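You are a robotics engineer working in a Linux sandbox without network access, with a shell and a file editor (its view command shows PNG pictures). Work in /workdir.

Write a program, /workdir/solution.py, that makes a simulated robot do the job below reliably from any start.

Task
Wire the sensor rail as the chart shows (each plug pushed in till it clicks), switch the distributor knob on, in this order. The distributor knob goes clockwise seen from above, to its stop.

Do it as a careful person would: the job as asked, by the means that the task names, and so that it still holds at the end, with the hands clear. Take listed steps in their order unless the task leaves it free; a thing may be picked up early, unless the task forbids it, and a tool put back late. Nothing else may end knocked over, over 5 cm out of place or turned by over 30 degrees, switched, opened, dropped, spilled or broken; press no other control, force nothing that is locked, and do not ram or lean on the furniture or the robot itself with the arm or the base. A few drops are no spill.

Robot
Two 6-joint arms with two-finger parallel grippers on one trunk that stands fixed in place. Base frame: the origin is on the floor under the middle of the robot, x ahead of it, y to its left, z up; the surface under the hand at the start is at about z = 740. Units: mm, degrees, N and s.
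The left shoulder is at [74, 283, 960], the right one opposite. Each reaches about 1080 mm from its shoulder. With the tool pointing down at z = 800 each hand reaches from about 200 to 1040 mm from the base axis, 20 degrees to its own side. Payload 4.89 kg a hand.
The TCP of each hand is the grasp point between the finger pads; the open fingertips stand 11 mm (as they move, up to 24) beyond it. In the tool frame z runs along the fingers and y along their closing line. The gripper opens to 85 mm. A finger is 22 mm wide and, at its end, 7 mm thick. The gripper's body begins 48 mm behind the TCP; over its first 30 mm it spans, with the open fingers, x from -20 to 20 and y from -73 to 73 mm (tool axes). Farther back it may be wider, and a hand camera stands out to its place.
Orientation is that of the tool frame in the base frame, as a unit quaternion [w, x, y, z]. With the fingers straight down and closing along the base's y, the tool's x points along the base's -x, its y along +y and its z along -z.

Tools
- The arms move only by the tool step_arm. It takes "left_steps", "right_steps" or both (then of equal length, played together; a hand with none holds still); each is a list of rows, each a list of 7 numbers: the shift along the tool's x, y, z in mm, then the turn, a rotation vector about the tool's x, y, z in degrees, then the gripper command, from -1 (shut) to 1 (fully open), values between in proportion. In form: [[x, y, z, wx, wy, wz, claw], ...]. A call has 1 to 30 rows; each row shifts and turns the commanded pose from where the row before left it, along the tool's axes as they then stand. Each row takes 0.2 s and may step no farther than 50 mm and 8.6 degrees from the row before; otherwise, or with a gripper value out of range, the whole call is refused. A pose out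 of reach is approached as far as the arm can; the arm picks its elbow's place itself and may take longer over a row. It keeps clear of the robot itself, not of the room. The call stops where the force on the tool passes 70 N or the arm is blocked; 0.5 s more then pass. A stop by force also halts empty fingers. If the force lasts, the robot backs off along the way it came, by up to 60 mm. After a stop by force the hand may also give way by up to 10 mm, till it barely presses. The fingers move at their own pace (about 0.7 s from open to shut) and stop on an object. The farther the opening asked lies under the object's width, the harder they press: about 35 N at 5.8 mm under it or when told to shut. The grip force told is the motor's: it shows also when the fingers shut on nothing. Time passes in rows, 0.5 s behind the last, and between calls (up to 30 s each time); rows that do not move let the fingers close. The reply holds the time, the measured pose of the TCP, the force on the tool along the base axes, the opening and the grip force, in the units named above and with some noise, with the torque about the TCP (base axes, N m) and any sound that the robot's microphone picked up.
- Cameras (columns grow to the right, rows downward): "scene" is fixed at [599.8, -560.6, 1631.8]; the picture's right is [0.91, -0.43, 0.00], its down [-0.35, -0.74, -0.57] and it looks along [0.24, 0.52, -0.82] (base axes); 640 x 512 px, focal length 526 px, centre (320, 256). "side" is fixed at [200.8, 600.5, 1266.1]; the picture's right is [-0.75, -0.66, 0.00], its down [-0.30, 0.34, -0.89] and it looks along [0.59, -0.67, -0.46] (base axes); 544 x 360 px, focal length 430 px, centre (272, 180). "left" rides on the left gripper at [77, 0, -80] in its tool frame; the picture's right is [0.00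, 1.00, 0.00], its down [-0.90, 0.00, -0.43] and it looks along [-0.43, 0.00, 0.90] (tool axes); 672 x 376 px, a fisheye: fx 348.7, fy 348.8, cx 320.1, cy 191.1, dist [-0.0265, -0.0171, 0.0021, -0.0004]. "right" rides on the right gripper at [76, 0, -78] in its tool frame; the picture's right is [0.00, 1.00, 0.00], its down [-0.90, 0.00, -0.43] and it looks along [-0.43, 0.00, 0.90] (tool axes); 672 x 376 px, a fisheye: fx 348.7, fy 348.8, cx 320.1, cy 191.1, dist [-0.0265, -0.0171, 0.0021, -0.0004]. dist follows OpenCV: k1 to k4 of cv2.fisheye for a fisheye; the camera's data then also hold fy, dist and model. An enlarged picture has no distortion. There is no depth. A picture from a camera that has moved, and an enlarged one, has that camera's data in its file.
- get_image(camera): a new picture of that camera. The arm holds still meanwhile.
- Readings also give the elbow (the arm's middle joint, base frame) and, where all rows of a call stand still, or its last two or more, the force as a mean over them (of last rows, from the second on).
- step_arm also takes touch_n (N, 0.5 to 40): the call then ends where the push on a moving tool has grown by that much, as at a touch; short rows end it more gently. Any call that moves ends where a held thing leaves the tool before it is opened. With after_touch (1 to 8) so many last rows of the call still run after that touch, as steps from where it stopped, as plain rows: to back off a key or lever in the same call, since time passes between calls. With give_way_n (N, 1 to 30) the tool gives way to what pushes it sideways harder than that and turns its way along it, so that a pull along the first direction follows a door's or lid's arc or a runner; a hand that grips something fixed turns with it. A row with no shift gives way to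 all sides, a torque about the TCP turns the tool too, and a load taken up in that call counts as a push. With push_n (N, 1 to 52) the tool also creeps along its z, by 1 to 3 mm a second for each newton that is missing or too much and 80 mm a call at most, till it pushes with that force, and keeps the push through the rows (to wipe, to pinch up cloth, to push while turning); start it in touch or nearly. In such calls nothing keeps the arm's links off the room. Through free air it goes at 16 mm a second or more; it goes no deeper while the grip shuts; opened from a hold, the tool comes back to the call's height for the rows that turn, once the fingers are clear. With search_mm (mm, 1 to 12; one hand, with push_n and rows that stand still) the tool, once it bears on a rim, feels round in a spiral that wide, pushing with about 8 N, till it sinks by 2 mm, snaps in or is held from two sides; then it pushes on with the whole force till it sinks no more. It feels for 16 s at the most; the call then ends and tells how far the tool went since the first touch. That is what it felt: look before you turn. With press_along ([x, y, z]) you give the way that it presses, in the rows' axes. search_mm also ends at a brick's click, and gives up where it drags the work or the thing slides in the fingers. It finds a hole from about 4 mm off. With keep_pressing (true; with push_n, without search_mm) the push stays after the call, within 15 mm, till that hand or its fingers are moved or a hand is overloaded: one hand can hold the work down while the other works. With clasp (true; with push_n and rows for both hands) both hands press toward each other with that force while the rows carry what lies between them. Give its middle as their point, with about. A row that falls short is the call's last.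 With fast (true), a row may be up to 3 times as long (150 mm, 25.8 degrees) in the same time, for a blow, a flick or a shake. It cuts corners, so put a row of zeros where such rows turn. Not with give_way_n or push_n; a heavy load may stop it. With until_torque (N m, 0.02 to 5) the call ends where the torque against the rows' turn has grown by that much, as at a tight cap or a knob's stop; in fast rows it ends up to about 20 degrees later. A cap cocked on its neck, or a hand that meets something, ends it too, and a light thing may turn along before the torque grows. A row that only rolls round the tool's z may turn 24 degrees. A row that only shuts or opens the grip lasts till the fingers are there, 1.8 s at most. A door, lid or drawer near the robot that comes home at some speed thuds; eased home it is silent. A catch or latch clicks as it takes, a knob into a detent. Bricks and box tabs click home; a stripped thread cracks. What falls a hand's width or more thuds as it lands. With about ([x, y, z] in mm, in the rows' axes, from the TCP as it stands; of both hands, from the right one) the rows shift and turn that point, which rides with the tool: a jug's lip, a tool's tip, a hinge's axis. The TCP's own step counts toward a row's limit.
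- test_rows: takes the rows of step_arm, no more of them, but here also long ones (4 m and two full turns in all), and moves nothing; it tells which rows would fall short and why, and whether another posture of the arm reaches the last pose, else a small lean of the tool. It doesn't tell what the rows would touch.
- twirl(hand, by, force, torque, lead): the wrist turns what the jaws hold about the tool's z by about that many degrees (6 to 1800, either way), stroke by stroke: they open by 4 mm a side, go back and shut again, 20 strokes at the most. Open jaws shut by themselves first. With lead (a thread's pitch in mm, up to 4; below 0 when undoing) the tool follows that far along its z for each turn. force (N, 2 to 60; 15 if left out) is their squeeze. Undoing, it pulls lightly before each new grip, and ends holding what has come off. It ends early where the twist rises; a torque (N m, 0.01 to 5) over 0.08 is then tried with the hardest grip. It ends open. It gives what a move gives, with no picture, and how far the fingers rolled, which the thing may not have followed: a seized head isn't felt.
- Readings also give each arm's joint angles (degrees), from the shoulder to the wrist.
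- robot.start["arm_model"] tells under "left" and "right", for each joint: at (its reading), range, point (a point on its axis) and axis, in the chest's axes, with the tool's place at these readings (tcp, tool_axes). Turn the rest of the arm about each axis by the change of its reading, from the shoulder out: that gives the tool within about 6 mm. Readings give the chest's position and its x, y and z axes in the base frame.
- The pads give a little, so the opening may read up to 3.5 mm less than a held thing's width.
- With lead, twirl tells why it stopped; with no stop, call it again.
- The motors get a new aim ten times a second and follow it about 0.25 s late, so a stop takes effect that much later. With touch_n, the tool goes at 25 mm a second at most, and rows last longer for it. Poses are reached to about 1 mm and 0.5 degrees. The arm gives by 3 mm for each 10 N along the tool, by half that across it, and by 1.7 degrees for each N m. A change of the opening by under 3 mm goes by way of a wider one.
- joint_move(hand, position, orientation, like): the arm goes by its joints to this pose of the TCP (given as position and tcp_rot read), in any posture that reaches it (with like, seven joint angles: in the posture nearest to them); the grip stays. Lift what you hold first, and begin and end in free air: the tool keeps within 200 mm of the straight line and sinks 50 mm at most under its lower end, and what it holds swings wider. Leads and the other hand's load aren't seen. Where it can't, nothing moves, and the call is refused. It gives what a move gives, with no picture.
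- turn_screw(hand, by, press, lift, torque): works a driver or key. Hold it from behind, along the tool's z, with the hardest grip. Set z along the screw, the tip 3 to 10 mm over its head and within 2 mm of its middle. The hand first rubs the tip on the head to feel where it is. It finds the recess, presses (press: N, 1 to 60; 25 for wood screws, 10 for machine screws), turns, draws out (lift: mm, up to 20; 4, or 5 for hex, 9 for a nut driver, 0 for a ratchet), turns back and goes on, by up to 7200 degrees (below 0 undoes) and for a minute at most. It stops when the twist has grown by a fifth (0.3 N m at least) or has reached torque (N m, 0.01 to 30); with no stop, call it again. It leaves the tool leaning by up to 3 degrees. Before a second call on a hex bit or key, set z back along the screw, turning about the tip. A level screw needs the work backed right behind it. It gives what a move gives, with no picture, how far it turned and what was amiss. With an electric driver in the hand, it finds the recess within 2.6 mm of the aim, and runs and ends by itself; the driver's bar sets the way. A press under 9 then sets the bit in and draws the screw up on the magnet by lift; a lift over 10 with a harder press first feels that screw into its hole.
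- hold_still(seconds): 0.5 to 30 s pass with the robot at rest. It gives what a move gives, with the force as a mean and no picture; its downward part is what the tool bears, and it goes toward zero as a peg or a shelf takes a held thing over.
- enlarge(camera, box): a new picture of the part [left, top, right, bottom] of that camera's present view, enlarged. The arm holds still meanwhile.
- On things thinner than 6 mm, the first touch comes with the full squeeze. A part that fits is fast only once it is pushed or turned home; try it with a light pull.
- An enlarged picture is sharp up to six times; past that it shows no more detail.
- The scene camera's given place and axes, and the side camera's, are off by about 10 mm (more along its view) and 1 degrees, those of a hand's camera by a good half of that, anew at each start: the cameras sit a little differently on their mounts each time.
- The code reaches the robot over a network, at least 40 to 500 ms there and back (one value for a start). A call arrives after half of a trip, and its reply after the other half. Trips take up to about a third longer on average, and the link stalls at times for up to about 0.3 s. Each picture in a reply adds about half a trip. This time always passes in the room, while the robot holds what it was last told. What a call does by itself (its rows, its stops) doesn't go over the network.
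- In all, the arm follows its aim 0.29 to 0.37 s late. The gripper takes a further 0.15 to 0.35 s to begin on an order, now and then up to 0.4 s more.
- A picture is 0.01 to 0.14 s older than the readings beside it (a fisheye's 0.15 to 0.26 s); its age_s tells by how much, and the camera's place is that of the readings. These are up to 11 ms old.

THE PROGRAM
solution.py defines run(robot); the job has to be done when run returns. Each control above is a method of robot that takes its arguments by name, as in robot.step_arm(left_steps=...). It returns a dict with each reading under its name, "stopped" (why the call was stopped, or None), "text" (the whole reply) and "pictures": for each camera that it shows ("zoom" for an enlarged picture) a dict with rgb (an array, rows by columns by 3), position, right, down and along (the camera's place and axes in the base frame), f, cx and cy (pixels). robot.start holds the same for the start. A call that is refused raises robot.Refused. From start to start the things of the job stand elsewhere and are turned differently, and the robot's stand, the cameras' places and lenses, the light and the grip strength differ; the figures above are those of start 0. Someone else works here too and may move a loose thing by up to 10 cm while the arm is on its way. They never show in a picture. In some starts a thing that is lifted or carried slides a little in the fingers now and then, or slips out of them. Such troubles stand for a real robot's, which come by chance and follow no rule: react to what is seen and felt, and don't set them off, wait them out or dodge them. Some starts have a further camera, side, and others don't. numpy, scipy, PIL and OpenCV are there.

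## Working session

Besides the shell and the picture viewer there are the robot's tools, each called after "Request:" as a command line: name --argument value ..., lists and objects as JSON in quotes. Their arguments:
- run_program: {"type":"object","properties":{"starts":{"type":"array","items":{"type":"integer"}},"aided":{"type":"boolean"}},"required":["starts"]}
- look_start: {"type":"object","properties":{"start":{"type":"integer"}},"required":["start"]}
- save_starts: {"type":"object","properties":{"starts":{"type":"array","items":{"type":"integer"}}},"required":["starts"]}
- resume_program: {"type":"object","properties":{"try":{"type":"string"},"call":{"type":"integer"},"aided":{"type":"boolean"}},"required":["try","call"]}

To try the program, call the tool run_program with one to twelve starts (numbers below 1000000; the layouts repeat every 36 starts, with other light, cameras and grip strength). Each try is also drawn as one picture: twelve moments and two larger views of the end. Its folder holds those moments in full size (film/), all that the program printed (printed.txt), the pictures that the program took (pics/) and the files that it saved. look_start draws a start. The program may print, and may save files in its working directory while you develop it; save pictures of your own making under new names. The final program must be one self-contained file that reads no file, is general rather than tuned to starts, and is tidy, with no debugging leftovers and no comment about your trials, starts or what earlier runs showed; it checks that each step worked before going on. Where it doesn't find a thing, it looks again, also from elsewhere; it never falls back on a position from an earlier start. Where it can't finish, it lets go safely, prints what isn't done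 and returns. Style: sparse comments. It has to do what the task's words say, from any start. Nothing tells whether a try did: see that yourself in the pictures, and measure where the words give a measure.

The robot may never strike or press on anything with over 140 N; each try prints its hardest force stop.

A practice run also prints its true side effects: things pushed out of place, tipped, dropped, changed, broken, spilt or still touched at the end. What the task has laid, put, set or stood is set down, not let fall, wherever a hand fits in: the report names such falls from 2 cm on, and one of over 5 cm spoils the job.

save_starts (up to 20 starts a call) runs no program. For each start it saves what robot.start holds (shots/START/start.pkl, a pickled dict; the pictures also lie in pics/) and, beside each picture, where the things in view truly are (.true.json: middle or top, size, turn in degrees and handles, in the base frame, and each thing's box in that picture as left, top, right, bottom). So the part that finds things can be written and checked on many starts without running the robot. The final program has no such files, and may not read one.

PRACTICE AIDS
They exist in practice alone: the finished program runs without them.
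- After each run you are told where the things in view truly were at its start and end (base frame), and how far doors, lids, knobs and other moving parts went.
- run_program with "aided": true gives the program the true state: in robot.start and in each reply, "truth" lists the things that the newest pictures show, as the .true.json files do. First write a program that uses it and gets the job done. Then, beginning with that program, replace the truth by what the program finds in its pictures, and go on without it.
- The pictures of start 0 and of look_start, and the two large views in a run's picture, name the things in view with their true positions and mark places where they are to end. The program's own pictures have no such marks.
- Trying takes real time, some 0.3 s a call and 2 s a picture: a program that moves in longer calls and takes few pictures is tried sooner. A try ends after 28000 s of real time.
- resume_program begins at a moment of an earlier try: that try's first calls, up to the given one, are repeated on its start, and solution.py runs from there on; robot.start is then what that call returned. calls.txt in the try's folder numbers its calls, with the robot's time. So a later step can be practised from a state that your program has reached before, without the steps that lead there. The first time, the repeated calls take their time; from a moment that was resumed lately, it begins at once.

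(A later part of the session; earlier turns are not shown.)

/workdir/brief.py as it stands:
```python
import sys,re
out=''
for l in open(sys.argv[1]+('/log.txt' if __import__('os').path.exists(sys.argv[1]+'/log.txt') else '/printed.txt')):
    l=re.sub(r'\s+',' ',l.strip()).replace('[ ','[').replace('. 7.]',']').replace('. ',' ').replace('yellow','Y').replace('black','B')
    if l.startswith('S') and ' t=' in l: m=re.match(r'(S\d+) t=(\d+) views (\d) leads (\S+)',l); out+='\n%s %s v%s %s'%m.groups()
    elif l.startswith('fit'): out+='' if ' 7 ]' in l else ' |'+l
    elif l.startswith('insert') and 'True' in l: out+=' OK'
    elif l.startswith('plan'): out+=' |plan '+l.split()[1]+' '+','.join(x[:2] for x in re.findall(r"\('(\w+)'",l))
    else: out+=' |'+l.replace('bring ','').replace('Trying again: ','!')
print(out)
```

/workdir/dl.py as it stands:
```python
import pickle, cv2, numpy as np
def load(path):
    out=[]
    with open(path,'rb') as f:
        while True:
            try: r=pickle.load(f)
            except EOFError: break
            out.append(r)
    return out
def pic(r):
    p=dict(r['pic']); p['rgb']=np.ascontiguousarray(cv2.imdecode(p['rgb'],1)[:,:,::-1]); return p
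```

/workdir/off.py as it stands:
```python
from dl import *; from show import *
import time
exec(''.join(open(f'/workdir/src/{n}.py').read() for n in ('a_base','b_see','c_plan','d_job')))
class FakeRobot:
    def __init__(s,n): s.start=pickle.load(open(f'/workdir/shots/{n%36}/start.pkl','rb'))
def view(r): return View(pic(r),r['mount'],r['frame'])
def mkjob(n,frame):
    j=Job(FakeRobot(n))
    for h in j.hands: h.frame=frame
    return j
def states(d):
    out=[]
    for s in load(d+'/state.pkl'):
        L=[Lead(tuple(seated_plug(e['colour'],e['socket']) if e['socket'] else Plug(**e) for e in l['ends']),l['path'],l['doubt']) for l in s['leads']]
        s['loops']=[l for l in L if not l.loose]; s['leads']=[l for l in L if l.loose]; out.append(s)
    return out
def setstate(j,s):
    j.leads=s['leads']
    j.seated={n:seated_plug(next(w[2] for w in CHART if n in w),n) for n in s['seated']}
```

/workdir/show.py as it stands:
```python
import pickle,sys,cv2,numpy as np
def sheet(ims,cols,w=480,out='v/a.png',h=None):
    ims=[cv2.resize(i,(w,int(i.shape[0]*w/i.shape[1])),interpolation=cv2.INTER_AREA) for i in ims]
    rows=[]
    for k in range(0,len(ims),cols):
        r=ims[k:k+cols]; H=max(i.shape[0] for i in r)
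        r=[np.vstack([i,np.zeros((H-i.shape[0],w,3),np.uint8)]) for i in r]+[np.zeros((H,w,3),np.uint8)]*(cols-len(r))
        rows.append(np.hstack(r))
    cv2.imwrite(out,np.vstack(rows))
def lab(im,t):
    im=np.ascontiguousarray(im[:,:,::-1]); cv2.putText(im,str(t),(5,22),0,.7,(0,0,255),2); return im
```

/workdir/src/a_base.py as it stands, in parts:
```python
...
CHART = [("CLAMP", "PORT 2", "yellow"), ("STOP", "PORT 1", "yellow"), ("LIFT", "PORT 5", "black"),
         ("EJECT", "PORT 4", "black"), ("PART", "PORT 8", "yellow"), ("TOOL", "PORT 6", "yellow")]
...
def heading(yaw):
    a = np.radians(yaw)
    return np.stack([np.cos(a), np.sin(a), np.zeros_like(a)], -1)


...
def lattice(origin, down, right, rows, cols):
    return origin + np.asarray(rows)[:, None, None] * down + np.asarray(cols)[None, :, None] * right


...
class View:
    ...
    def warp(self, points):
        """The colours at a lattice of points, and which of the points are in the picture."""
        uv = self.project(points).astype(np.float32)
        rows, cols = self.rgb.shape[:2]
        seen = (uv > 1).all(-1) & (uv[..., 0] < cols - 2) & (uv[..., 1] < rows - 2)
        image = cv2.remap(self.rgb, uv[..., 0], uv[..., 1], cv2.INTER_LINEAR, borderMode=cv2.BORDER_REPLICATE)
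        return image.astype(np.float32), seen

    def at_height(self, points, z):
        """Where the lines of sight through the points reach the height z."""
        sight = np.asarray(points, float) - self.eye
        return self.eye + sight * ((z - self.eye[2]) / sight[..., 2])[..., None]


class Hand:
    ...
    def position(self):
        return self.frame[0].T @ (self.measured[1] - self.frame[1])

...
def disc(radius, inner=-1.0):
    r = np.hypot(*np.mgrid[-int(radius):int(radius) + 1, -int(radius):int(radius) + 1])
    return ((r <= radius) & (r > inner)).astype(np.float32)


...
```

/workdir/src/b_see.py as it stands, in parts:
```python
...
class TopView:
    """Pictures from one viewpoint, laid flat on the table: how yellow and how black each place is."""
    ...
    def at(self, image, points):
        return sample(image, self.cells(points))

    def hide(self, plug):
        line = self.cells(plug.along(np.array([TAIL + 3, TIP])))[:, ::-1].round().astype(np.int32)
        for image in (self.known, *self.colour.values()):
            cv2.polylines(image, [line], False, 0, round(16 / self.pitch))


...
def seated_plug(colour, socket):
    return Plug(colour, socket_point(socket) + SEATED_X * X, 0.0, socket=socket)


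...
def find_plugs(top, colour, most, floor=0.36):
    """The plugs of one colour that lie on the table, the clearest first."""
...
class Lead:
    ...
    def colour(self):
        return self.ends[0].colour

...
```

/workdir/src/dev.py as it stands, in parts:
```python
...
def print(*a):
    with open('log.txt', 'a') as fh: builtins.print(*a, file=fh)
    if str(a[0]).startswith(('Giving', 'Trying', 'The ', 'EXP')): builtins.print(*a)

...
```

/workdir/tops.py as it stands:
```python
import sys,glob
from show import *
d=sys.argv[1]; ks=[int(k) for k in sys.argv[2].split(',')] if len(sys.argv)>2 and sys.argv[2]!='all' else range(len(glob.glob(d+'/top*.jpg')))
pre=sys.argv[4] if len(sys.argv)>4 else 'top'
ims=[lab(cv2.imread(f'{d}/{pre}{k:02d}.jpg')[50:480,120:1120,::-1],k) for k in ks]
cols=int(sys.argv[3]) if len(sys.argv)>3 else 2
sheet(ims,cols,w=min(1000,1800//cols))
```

View /workdir/v/a.png

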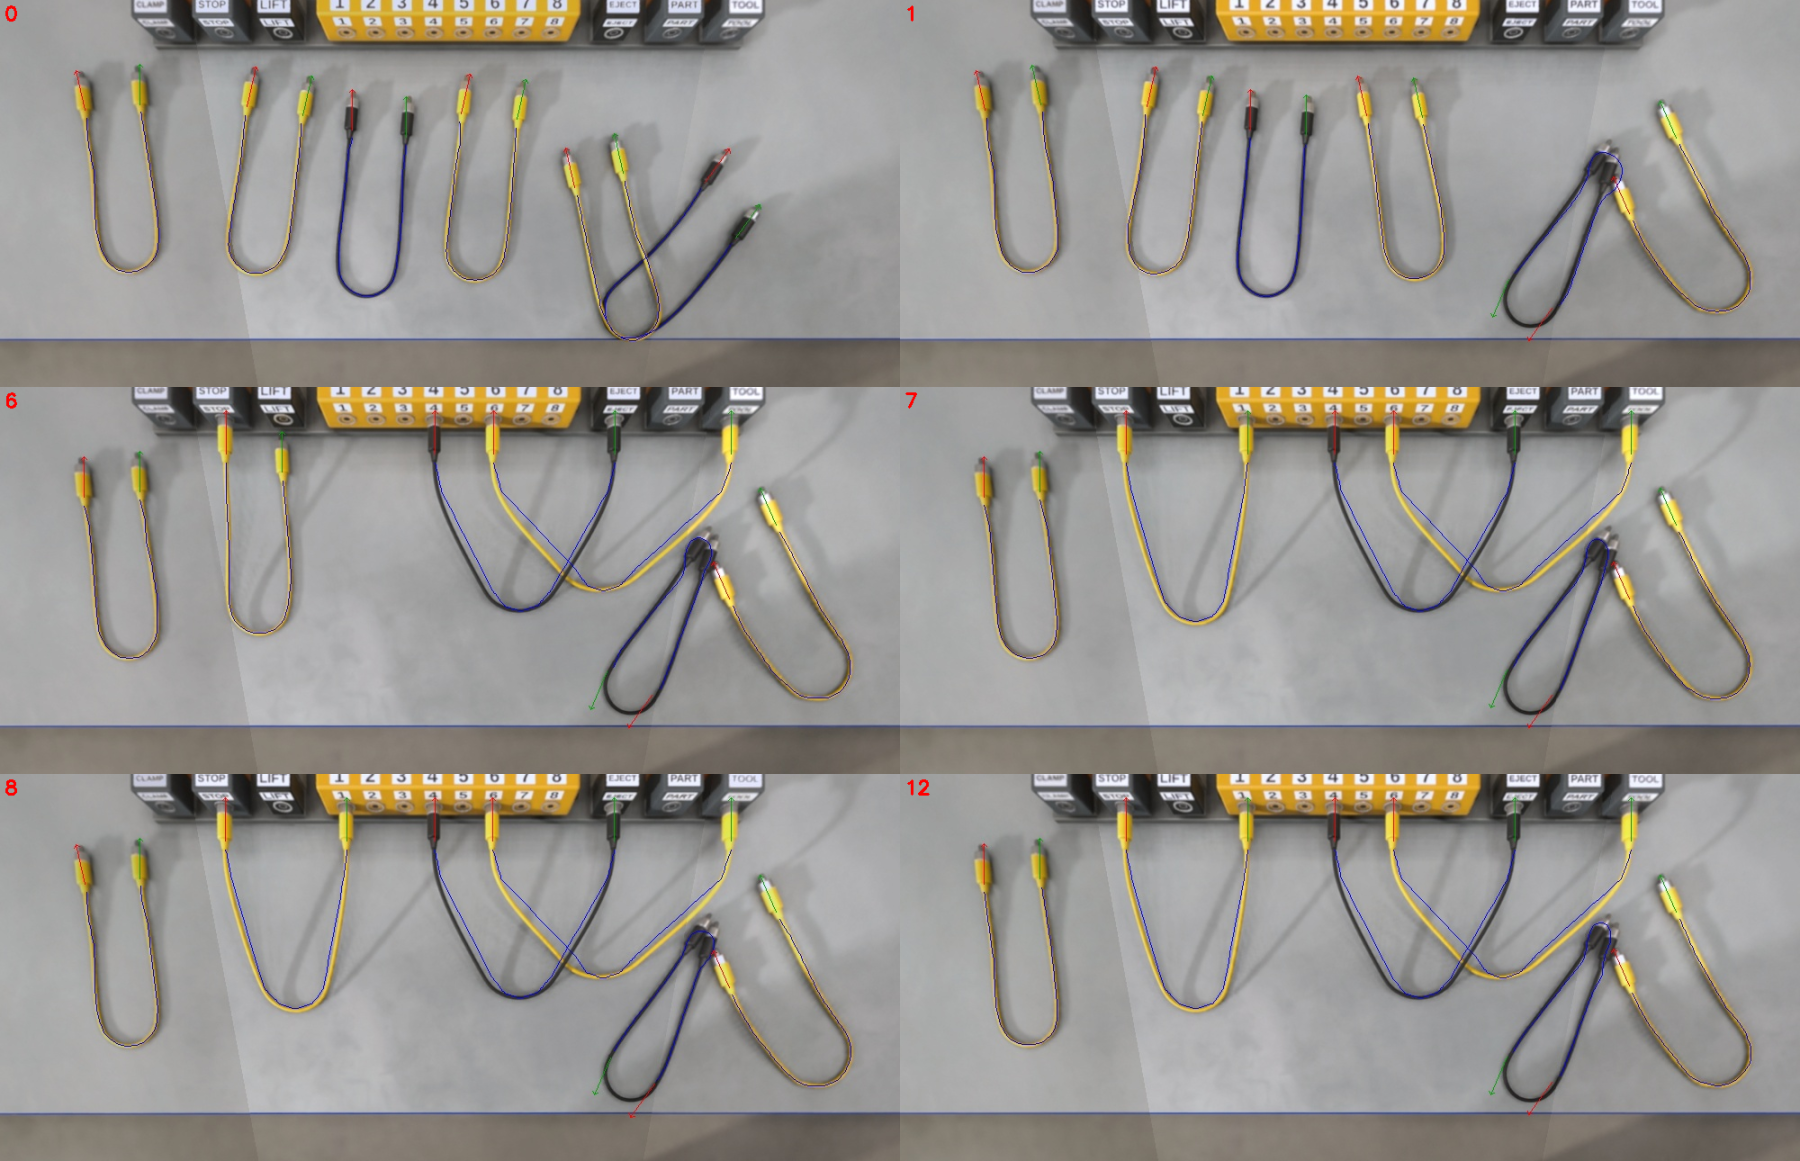

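```bash
cd /workdir; cat > t18.py <<'E'
from off import *
import sys
def tops_of(d):
    """list of (clock, TopView-args) per view_from call"""
    L=load(d+'/log.pkl'); out=[]; cur=[]
    for r in L:
        if r['tag'] in('view_from','_dev_vf') :
            if cur and np.linalg.norm(cur[-1]['pos']-r['pos'])>5 or len(cur)==3: out.append(cur); cur=[]
            cur.append(r)
        elif cur: out.append(cur); cur=[]
    if cur: out.append(cur)
    return out
def mk(c): return TopView([view(r) for r in c],(-420,110),(-620,620))
if __name__=='__main__':
    T=tops_of(sys.argv[1])
    for c in T[int(sys.argv[2]):int(sys.argv[3])]:
        top=mk(c); print('t',c[0]['clock'],c[0]['pos'].round())
        for p in find_plugs(top,sys.argv[4],9,0.2): print('   ',p.position[:2].round(),p.yaw,round(p.score,2))
    c=T[int(sys.argv[2])]; top=mk(c)
    im=np.dstack([top.colour['yellow'],top.colour['yellow'],top.colour['black']])[::-1,::-1]
    cv2.imwrite('v/a.png',cv2.resize((im[60:480,720:1120,::-1]*255).astype(np.uint8),None,fx=2.5,fy=2.5))
E
python t18.py runs/020_start113 1 5 black
```

```text
t 129.3 [-199.    4.  469.]
    [-74.  48.] 0.0 0.74
    [-68. 109.] 0.0 0.73
    [-117. -275.] -36.0 0.43
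    [-300. -216.] 144.0 0.38
    [-130. -290.] -132.0 0.36
    [-249.  123.] -180.0 0.35
    [-271. -171.] 156.0 0.35
    [-253.   63.] 168.0 0.34
    [-161. -246.] -36.0 0.33
t 142.0 [-85. 380. 448.]
    [-70. 107.] -12.0 0.67
    [-75.  48.] 0.0 0.66
    [-297. -214.] 144.0 0.54
    [-268. -169.] 156.0 0.52
    [-181. -268.] -24.0 0.46
    [-254.   67.] 168.0 0.41
    [-160. -245.] -36.0 0.39
    [-116. -268.] -24.0 0.38
    [-253. -245.] -36.0 0.38
t 196.9 [-202.    6.  468.]
    [-68. 109.] 0.0 0.75
    [-74.  48.] 0.0 0.74
    [-130. -288.] -24.0 0.7
    [-118. -269.] -24.0 0.49
    [-189. -226.] 144.0 0.41
    [-300. -216.] 144.0 0.39
    [-249.  123.] -180.0 0.36
    [-271. -171.] 156.0 0.35
    [-257.   65.] 168.0 0.34
t 237.8 [-199.    3.  468.]
    [-68. 109.] 0.0 0.74
    [-74.  48.] 0.0 0.73
    [-300. -216.] 144.0 0.4
    [-119. -275.] -36.0 0.38
    [-249.  123.] -180.0 0.36
    [-271. -171.] 156.0 0.35
    [-253.   63.] 168.0 0.34
    [-130. -290.] -132.0 0.33
    [-155. -250.] -36.0 0.33
```

View /workdir/v/a.png

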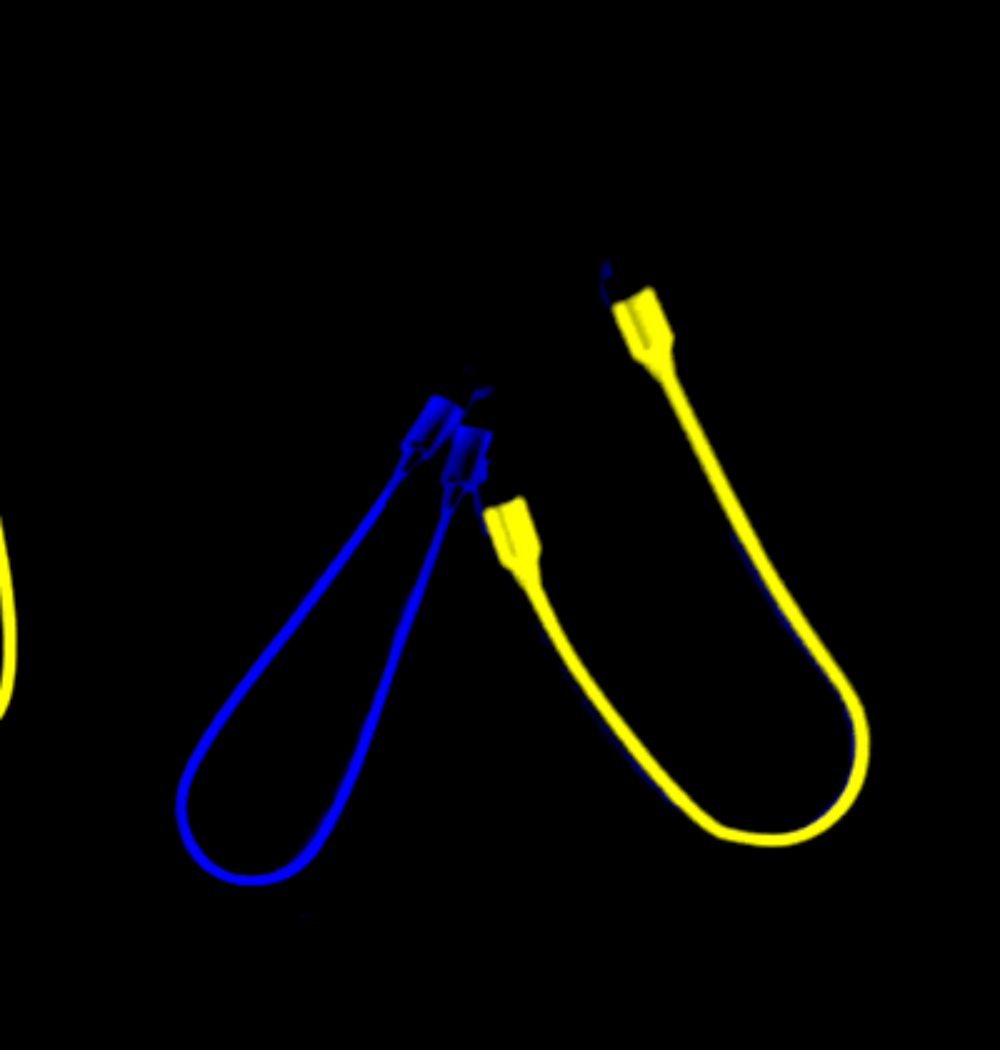

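```bash
cd /workdir; nproc; free -g | head -2; ls -d runs/01[4-9]* | tr '\n' ' '; python brief.py runs/020_start111 | cut -c1-200; python brief.py runs/020_start120 | cut -c1-200; grep -h "^S" runs/02*/log.txt | sed 's/.*doubt//' | tr -d '[],' | tr ' ' '\n' | grep . | sort -n | uniq -c | awk '{printf "%s:%s ",$2,$1}'
```

```text
2
               total        used        free      shared  buff/cache   available
Mem:               3           0           3           0           0           3
runs/014_start0 runs/014_start18 runs/015_start1 runs/015_start13 runs/015_start18 runs/015_start7 runs/016_start7 runs/017_start7 runs/018_start16 runs/018_start18 runs/018_start19 runs/018_start24 runs/018_start30 runs/018_start4 runs/019_start16 runs/019_start19 runs/019_start20 runs/019_start23 runs/019_start28 runs/019_start29 runs/019_start33 runs/019_start35 
S0 89 v4 5/6 |plan 4.43 TO,PA,EJ,CL,ST |relay Y [-200 -154.] at 0 -> [-317 -322.]
S1 172 v4 5/6 |plan 2.09 TO,EJ,CL,ST,PA |plug Y [-30 -59] -12 -> PORT 6 OK
S2 248 v4 5/6 |plug Y [-32 -119] 0 -> TOOL OK
S3 330 v4 4/5 |plan 2.02 EJ,CL,ST,PA |relay B [-144 135.] at -20 -> [-287 18.]
S4 424 v4 4/5 |plan 1.78 EJ,CL,ST,PA |plug B [-84 25] 12 -> EJECT OK
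S5 512 v4 4/5 |plug B [-116 88] 60 -> PORT 4 |fit [-114.4 86.4 9.6] 50 -10 0.16 |!the plug's outline could not be made out.
S6 556 v3 5/5 |drag B [-116 88] 60 |cable B [-126 -72.] at -172 -> [] |down [-138 49] 70
S7 624 v4 4/5 |plug B [-137 51] 72 -> PORT 4 OK
S8 694 v4 3/4 |plan 0.7 PA,CL,ST |plug Y [-124 -280] 0 -> PORT 8 |!the fingers met something on their way down.
S9 740 v3 4/4 |plan 4.61 CL,LI,ST,PA |plug Y [-96 260] 48 -> CLAMP OK
S10 816 v4 3/4 |plug Y [-35 219] 0 -> PORT 2 OK
S11 883 v3 3/3 |plan 3.45 LI,ST,PA |relay B [-194 -367.] at 0 -> [-287 98.]
S12 937 v1 3/3 |plan 2.37 LI,ST,PA |plug B [-88 62] 0 -> PORT 5 OK
S13 987 v1 3/3 |plug B [-124 201] 48 -> LIFT OK
S14 1039 v1 2/2 |plan 0.57 ST,PA |plug Y [-176 251] 12 -> PORT 1 OK
S15 1098 v2 2/2 |plug Y [-327 216] 84 -> STOP |!the plug is not where it was.
S16 1120 v2 2/2 |drag Y [-327 216] 84 |cable Y [-191 134.] at -144 -> [] |down [-268 324] 110
S17 1164 v1 2/2 |drag Y [-338 315] 144 |cable Y [-188 186.] at -140 -> [] |down [-268 324] 110
S18 1202 v1 2/2 |plug Y [-272 331] 108 -> STOP OK
S19 1255 v1 1/1 |plan 0.28 PA |plug Y [-126 -282] 0 -> PORT 8 OK
S20 1313 v1 1/1 |plug Y [-129 -349] -72 -> PART OK
S21 1363 v1 0/0 |lamp 0.43 |lamp 1.94 |The rail is wired and the distributor is on.

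S0 65 v1 6/6 |plan 5.06 ST,LI,EJ,TO,CL,PA |plug Y [-170 134] -12 -> PORT 1 OK
S1 117 v1 6/6 |plug Y [-99 228] 36 -> STOP OK
S2 160 v1 5/5 |plan 4.84 LI,EJ,TO,CL,PA |plug B [-122 87] 12 -> LIFT |fit [-122.1 85.3 5.1] 13 1 0.62 OK
S3 210 v1 5/5 |drag B [-23 126] 12 |cable B [-103 150.] at 32 -> [] |!a cable lies in the fingers' way.
S4 224 v1 5/5 |drag B [-23 126] 12 |!neither the plug nor its cable can be grasped.
S5 238 v1 5/5 |drag B [-23 126] 12 |cable B [-103 150.] at 40 -> [] |!a cable lies in the fingers' way.
S6 255 v1 5/5 |drag B [-23 126] 12 |cable B [-103 150.] at 24 -> [] |!a cable lies in the fingers' way.
S7 273 v1 5/5 |drag B [-23 126] 12 |cable B [-103 149.] at 72 -> [] |!a cable lies in the fingers' way.
S8 291 v1 5/5 |drag B [-23 126] 12 |cable B [-103 150.] at 56 -> [] |!a cable lies in the fingers' way.
S9 309 v1 5/5 |drag B [-23 126] 12 |cable B [-103 150.] at 120 -> [] |down [-47 26] -35
S10 352 v1 5/5 |plug B [-51 23] -36 -> PORT 5 OK
S11 399 v1 4/4 |plan 4.66 EJ,TO,CL,PA |relay Y [-156 -115.] at -4 -> [-317 -462.]
S12 466 v1 4/4 |plan 3.39 EJ,TO,CL,PA |relay B [-165 -331.] at 0 -> [-317 -82.]
S13 526 v1 4/4 |plan 2.17 EJ,TO,CL,PA |plug B [-126 -28] 0 -> PORT 4 OK
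S14 574 v1 4/4 |plug B [-114 -127] -48 -> EJECT OK
S15 621 v1 3/3 |plan 2.0 TO,CL,PA |plug Y [-150 -168] 12 -> PORT 6 OK
S16 667 v1 3/3 |plug Y [-93 -180] -36 -> TOOL |!a cable lies in the fingers' way.
S17 681 v1 3/3 |drag Y [-93 -180] -36 |cable Y [-126 -78.] at 16 -> [] |down [-81 -231] -50
S18 717 v1 3/3 |plug Y [-64 -215] -48 -> TOOL OK
S19 761 v1 2/2 |plan 1.76 CL,PA |plug Y [-178 290] -24 -> PORT 2 OK
S20 816 v1 2/2 |plug Y [-193 361] 96 -> CLAMP OK
S21 861 v1 1/1 |plan 1.4 PA |relay Y [-211 -478.] at 0 -> [-317 -342.]
S22 916 v1 1/1 |plan 0.45 PA |plug Y [-124 -306] 0 -> PORT 8 OK
S23 966 v1 1/1 |plug Y [-120 -374] -60 -> PART OK
S24 1011 v1 0/0 |lamp 0.42 |lamp 1.8 |The rail is wired and the distributor is on.
-2:49 -1:218 0:103 1:22 2:50 3:28 4:9 5:17 6:13 7:19 8:22 9:15 10:10 11:5 12:6 13:1 14:1 15:4 16:1 18:1 19:1 20:2 21:1 22:1 24:2 25:6 26:3 29:3 30:2 31:1 32:2 33:1 38:2 39:3 
```

```bash
cd /workdir; python tops.py runs/020_start111 0,1,4,5,8,9,15,17 2
```

```text
(no output)
```

View /workdir/v/a.png

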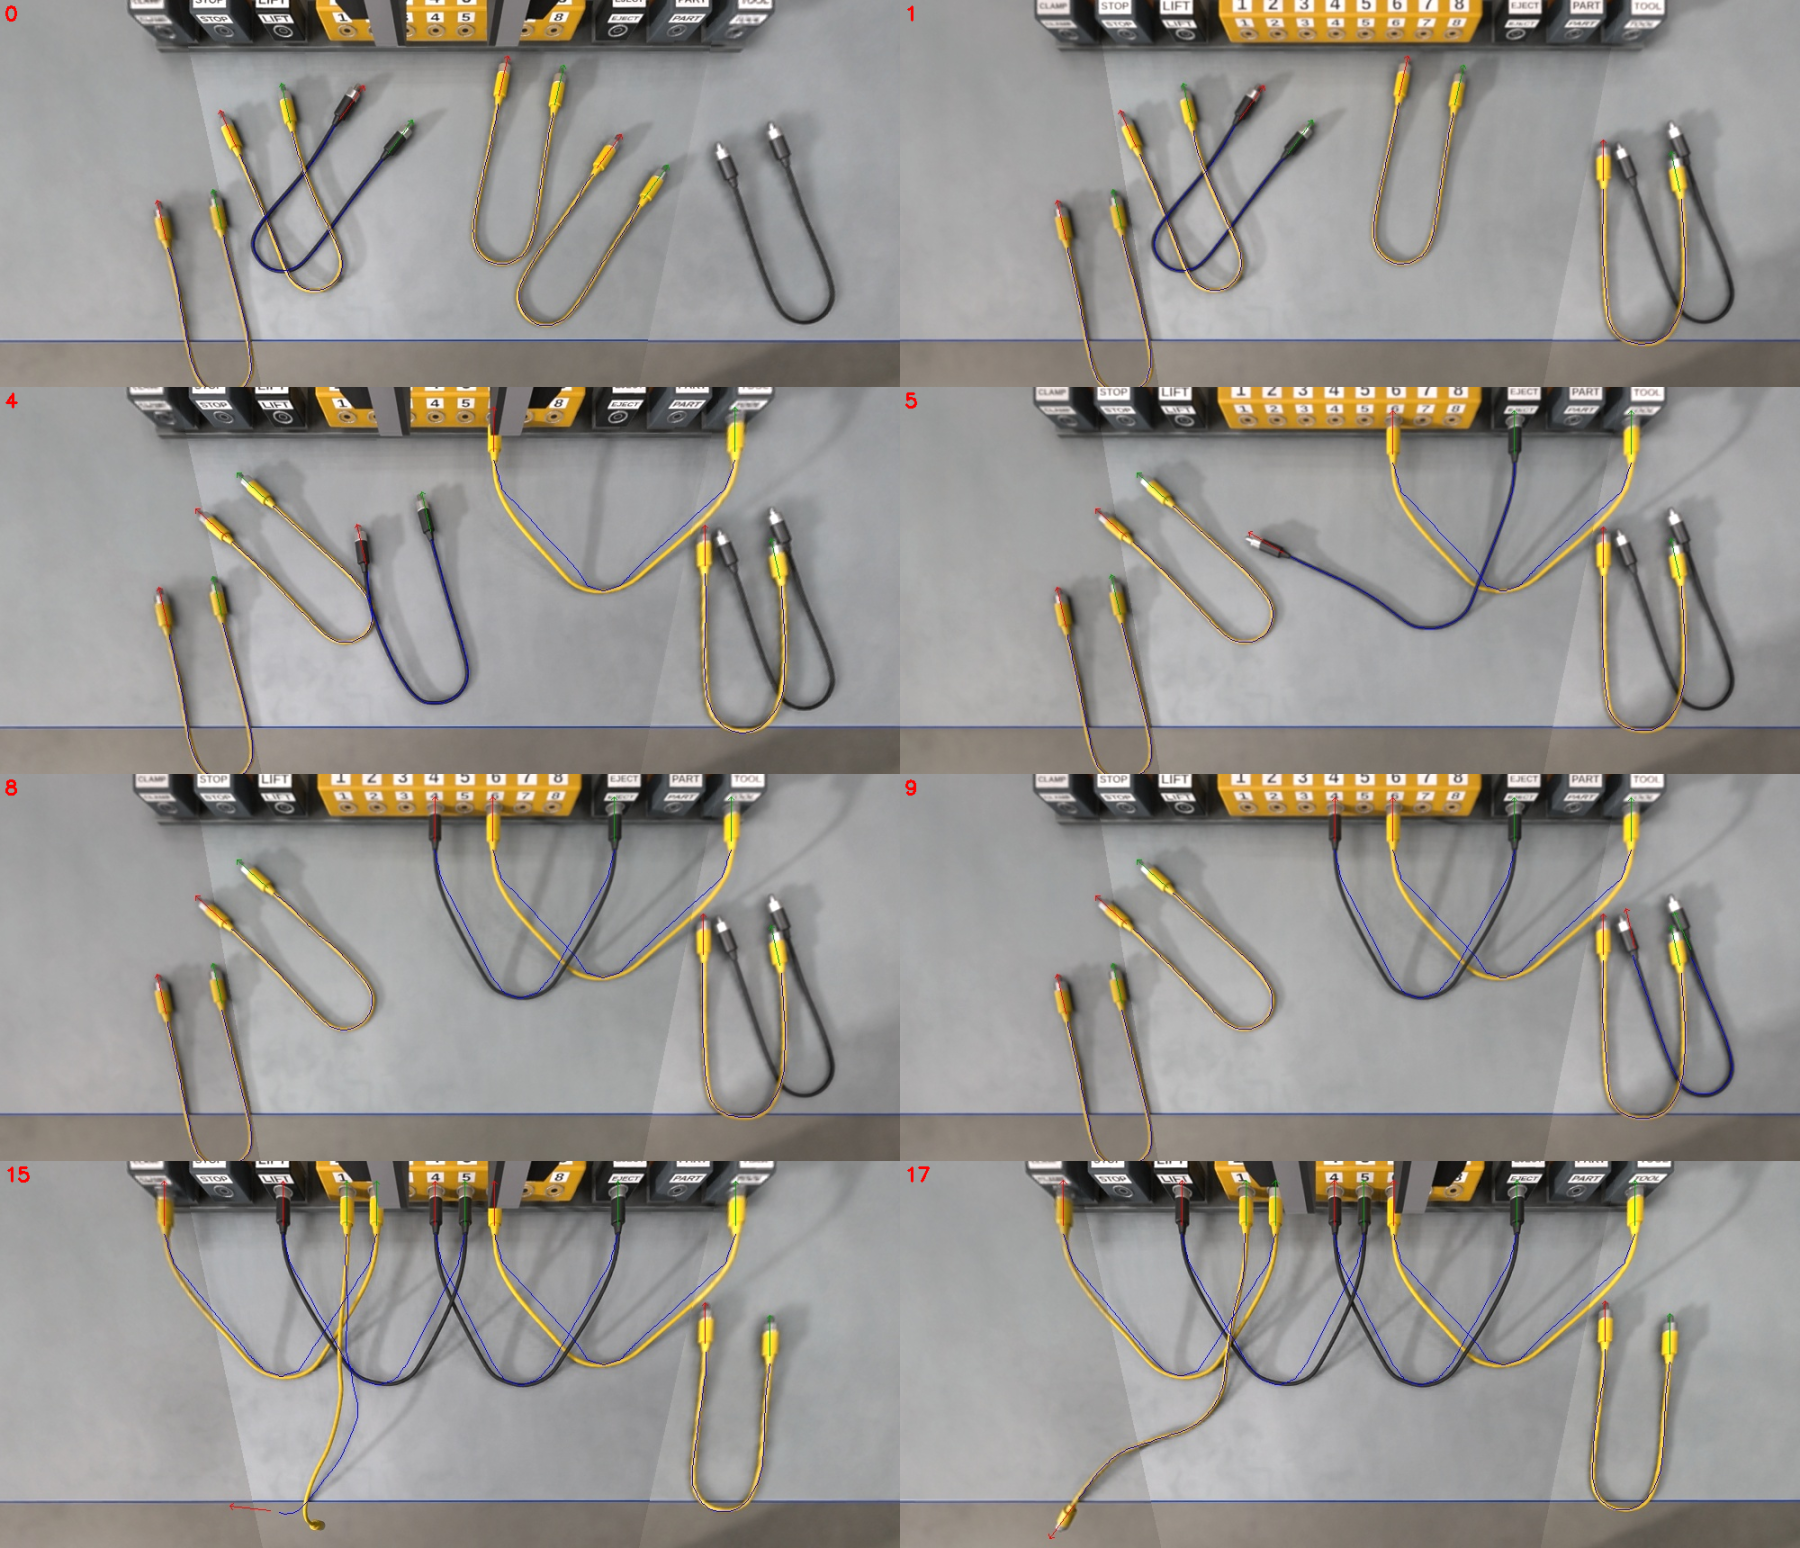

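```bash
cd /workdir; cat > t19.py <<'E'
from t18 import *
def ratio(c,xs=(-420,110),ys=(-620,620)):
    ground = lattice(4 * Z, X, Y, np.arange(*xs, 1.), np.arange(*ys, 1.)); out=np.ones(ground.shape[:2],np.float32)
    for r in c:
        image,seen=view(r).warp(ground)
        light = image[seen & (ground[..., 0] > -280)& (ground[..., 0] < 0)]
        if len(light)<100: continue
        image /= np.median(light[light.sum(1) >= np.median(light.sum(1))], axis=0)
        value = image.max(-1)
        tint = (image[..., 0] + image[..., 1]) / 2 - image[..., 2]
        plain = np.where(seen & (tint < 0.25 * value), 150 * value, 130).clip(0, 255).astype(np.uint8)
        small = cv2.resize(plain, None, fx=1 / 2, fy=1 / 2, interpolation=cv2.INTER_AREA)
        backdrop = cv2.resize(cv2.medianBlur(small, 23), value.shape[::-1]).astype(np.float32) / 150 + 0.01
        out[seen]=(value/backdrop)[seen]
    return out
if __name__=='__main__':
    T=tops_of('runs/020_start111'); ims=[]
    for c in T[:4]:
        r=ratio(c)[::-1,::-1][120:460,860:1120]
        a=cv2.applyColorMap((r.clip(0,1)*10).astype(np.uint8)*25,cv2.COLORMAP_JET)
        ims.append(np.vstack([np.dstack([(r.clip(0,1.25)*200).astype(np.uint8)]*3),a]))
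    bar=cv2.applyColorMap(np.repeat(np.arange(10),68).astype(np.uint8)[:,None].repeat(30,1)*25,cv2.COLORMAP_JET)
    cv2.imwrite('v/a.png',cv2.resize(np.hstack(ims+[bar]),None,fx=1.6,fy=1.6))
E
python t19.py
```

```text
(no output)
```

View /workdir/v/a.png

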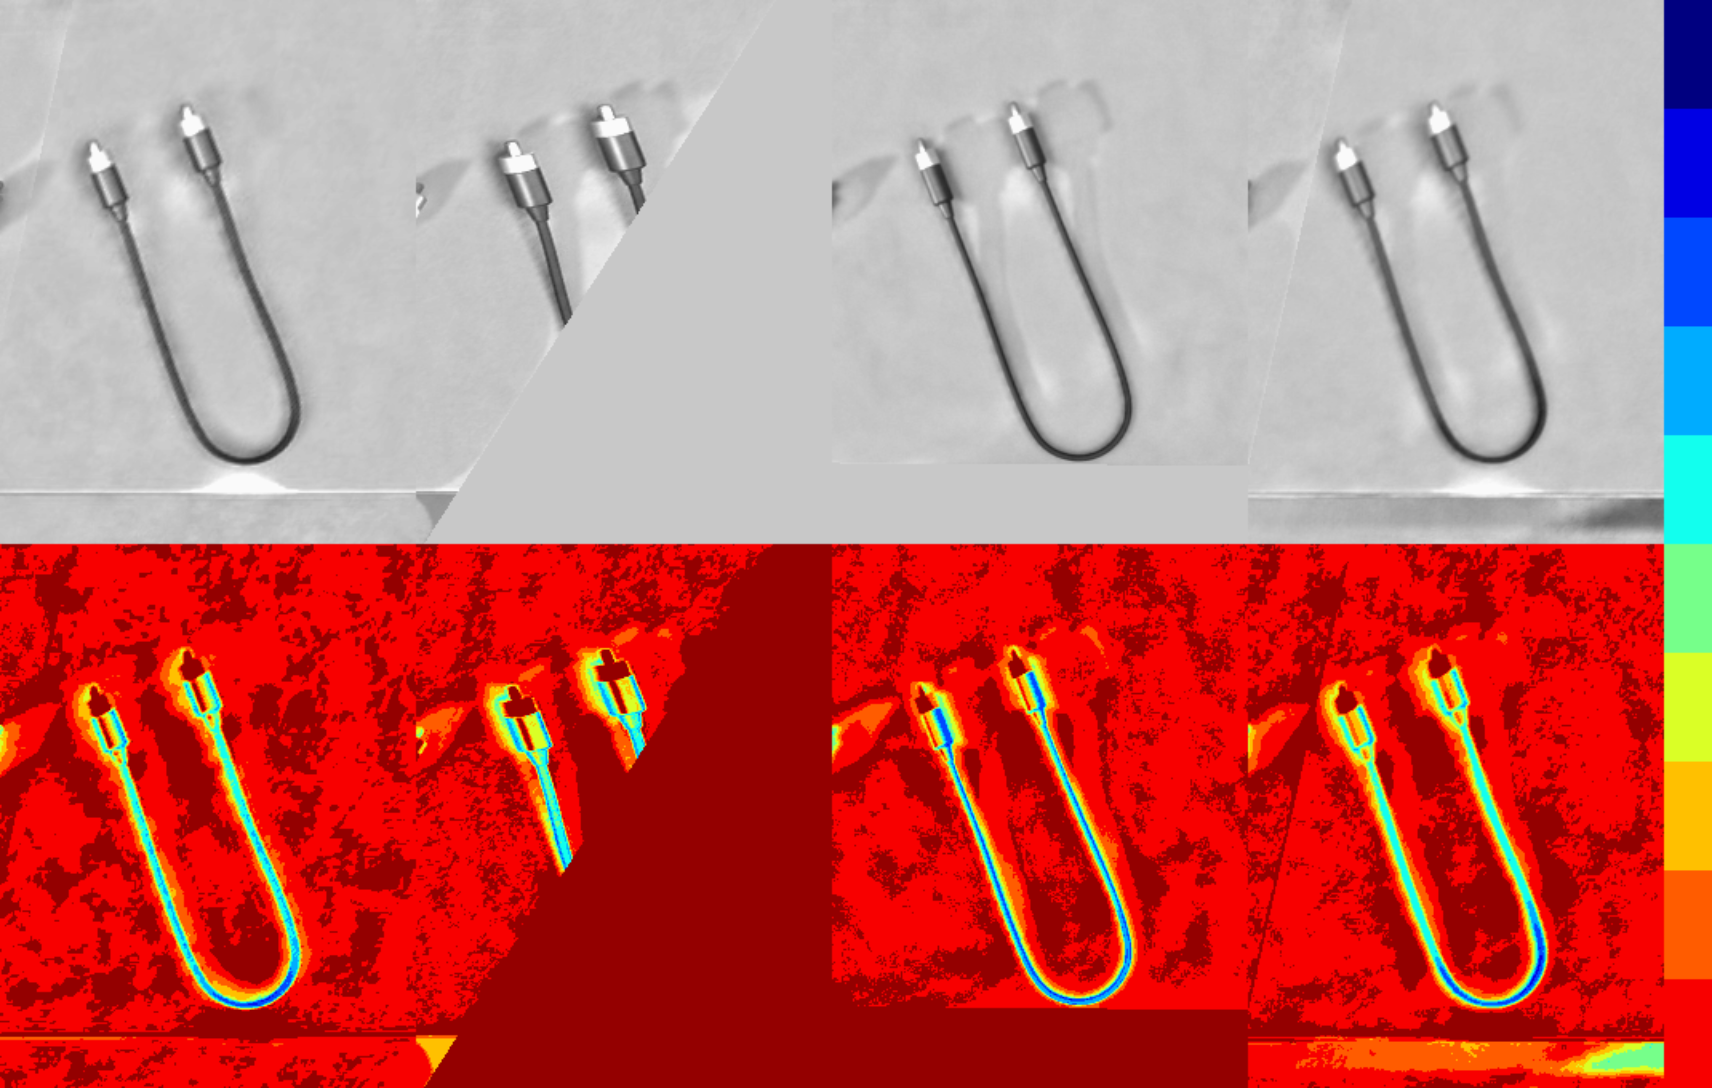

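```bash
cd /workdir; cat > ds.py <<'E'
from t18 import *
import glob,os
def truth_of(c):
    plugs={}; boxes=[]
    for rec in c:
        T=rec['truth']
        if not T: continue
        T=T if isinstance(T,list) else T.get('things'); fr=rec['frame']; cur=None
        for t in T:
            if 'centre' not in t: continue
            p=fr[0].T@(np.array(t['centre'])-fr[1])
            if t['name'].endswith('lead'): cur=tuple(np.round(p/6))
            elif 'plug' in t['name']:
                if not any(np.linalg.norm(q[1]-p)<3 for q in plugs.values()): plugs[len(plugs)]=(t['name'].split()[0],p,cur)
    return list(plugs.values())
def dataset(pat):
    for d in sorted(glob.glob(pat)):
        if not os.path.exists(d+'/state.pkl'): continue
        S=states(d)
        for k,c in enumerate(tops_of(d)):
            s=next((s for s in S if s['clock']>=c[-1]['clock']-0.01),None)
            if s is None or len(s['seated'])==12: continue
            yield d,k,c,s,truth_of(c)
def seated_of(s): return [seated_plug(next(w[2] for w in CHART if n in w),n) for n in s['seated']]
E
cat > t20.py <<'E'
from ds import *
rows=[]
def feats(top,shade,p):
    ahead,left=heading(np.array(p.yaw)),heading(np.array(p.yaw+90))
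    return top.at(shade,lattice(p.position,ahead,left,np.arange(-50,46,1.),np.arange(-18,19,1.)))
for d,k,c,s,tr in dataset(sys.argv[1]):
    top=mk(c)
    for p in seated_of(s): top.hide(p)
    raw=dict(top.colour)
    for col in('yellow','black'):
        top.colour[col]=cv2.morphologyEx(raw[col],cv2.MORPH_CLOSE,disc(3).astype(np.uint8)) if col=='black' else raw[col]
        for p in find_plugs(top,col,14,0.25):
            dist=min([np.linalg.norm(q[1][:2]-top.view.at_height(p.position,q[1][2])[:2]) for q in tr if q[0]==col],default=99)
            rows.append(dict(d=d,k=k,n=s['n'],col=col,p=p.position,yaw=p.yaw,score=p.score,dist=dist,ntr=len(tr),eye=top.view.eye,
                 A=(feats(top,top.colour[col],p)*255).astype(np.uint8),R=(feats(top,raw[col],p)*255).astype(np.uint8)))
pickle.dump(rows,open(sys.argv[2],'wb')); print(len(rows))
E
(time python t20.py 'runs/01[458]_*' v/r1.pkl) 2>&1 | grep -v '^$\|user\|sys' & (time python t20.py 'runs/019_*' v/r2.pkl;python t20.py 'runs/020_start11[13]' v/r3.pkl) 2>&1 | grep -v '^$\|user\|sys'; wait
```

```text
Still running in the background as job /tmp/bash_jobs.1000/a8abe6864492 (pid 5660).
```

```bash
cd /workdir; cat /tmp/bash_jobs.1000/a8abe6864492/stdout; cat > t21.py <<'E'
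import pickle,numpy as np,cv2
from scipy.optimize import minimize
R=[r for f in('v/r1.pkl','v/r2.pkl') for r in pickle.load(open(f,'rb'))]
R=[r for r in R if r['ntr']>=6]
print(len(R))
for col in('yellow','black'):
    T=np.array([r['score'] for r in R if r['col']==col and r['dist']<7]); F=np.array([r['score'] for r in R if r['col']==col and r['dist']>25])
    print(col,len(T),np.percentile(T,[0,1,5,25,50]).round(2),len(F),np.percentile(F,[50,75,90,99,100]).round(2))
def sheet(rows,name,per=30):
    ims=[]
    for r in rows:
        a=np.dstack([r['A'],r['R'],r['R']])[::-1].copy(); a=cv2.resize(a,None,fx=1.5,fy=1.5)
        cv2.putText(a,'%.2f'%r['score'],(2,12),0,0.4,(0,0,255),1); a[:,-1]=(0,128,0); a[-1]=(0,128,0); ims.append(a)
    while len(ims)%per: ims.append(ims[0]*0)
    return np.vstack([np.hstack(ims[i:i+per]) for i in range(0,len(ims),per)])
def uniq(rows):
    out=[]
    for r in rows:
        if not any(q['d']==r['d'] and np.linalg.norm(q['p']-r['p'])<8 and np.linalg.norm(q['eye']-r['eye'])<60 for q in out): out.append(r)
        if len(out)==60: break
    return out
S=[]
for col in('yellow','black'):
    S.append(sheet(uniq(sorted([r for r in R if r['col']==col and r['dist']<7],key=lambda r:r['score'])),''))
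    S.append(sheet(uniq(sorted([r for r in R if r['col']==col and r['dist']>25 and r['score']<0.7],key=lambda r:-r['score'])),''))
cv2.imwrite('v/a.png',np.vstack(S))
E
python t21.py
```

```text
4333
real	7m4.265s
2574
8860
real	13m26.505s
13193
yellow 1529 [0.4  0.67 0.87 0.91 0.94] 5102 [0.42 0.5  0.68 0.97 0.99]
black 1211 [0.32 0.41 0.5  0.73 0.84] 5138 [0.36 0.41 0.5  0.7  0.78]
```

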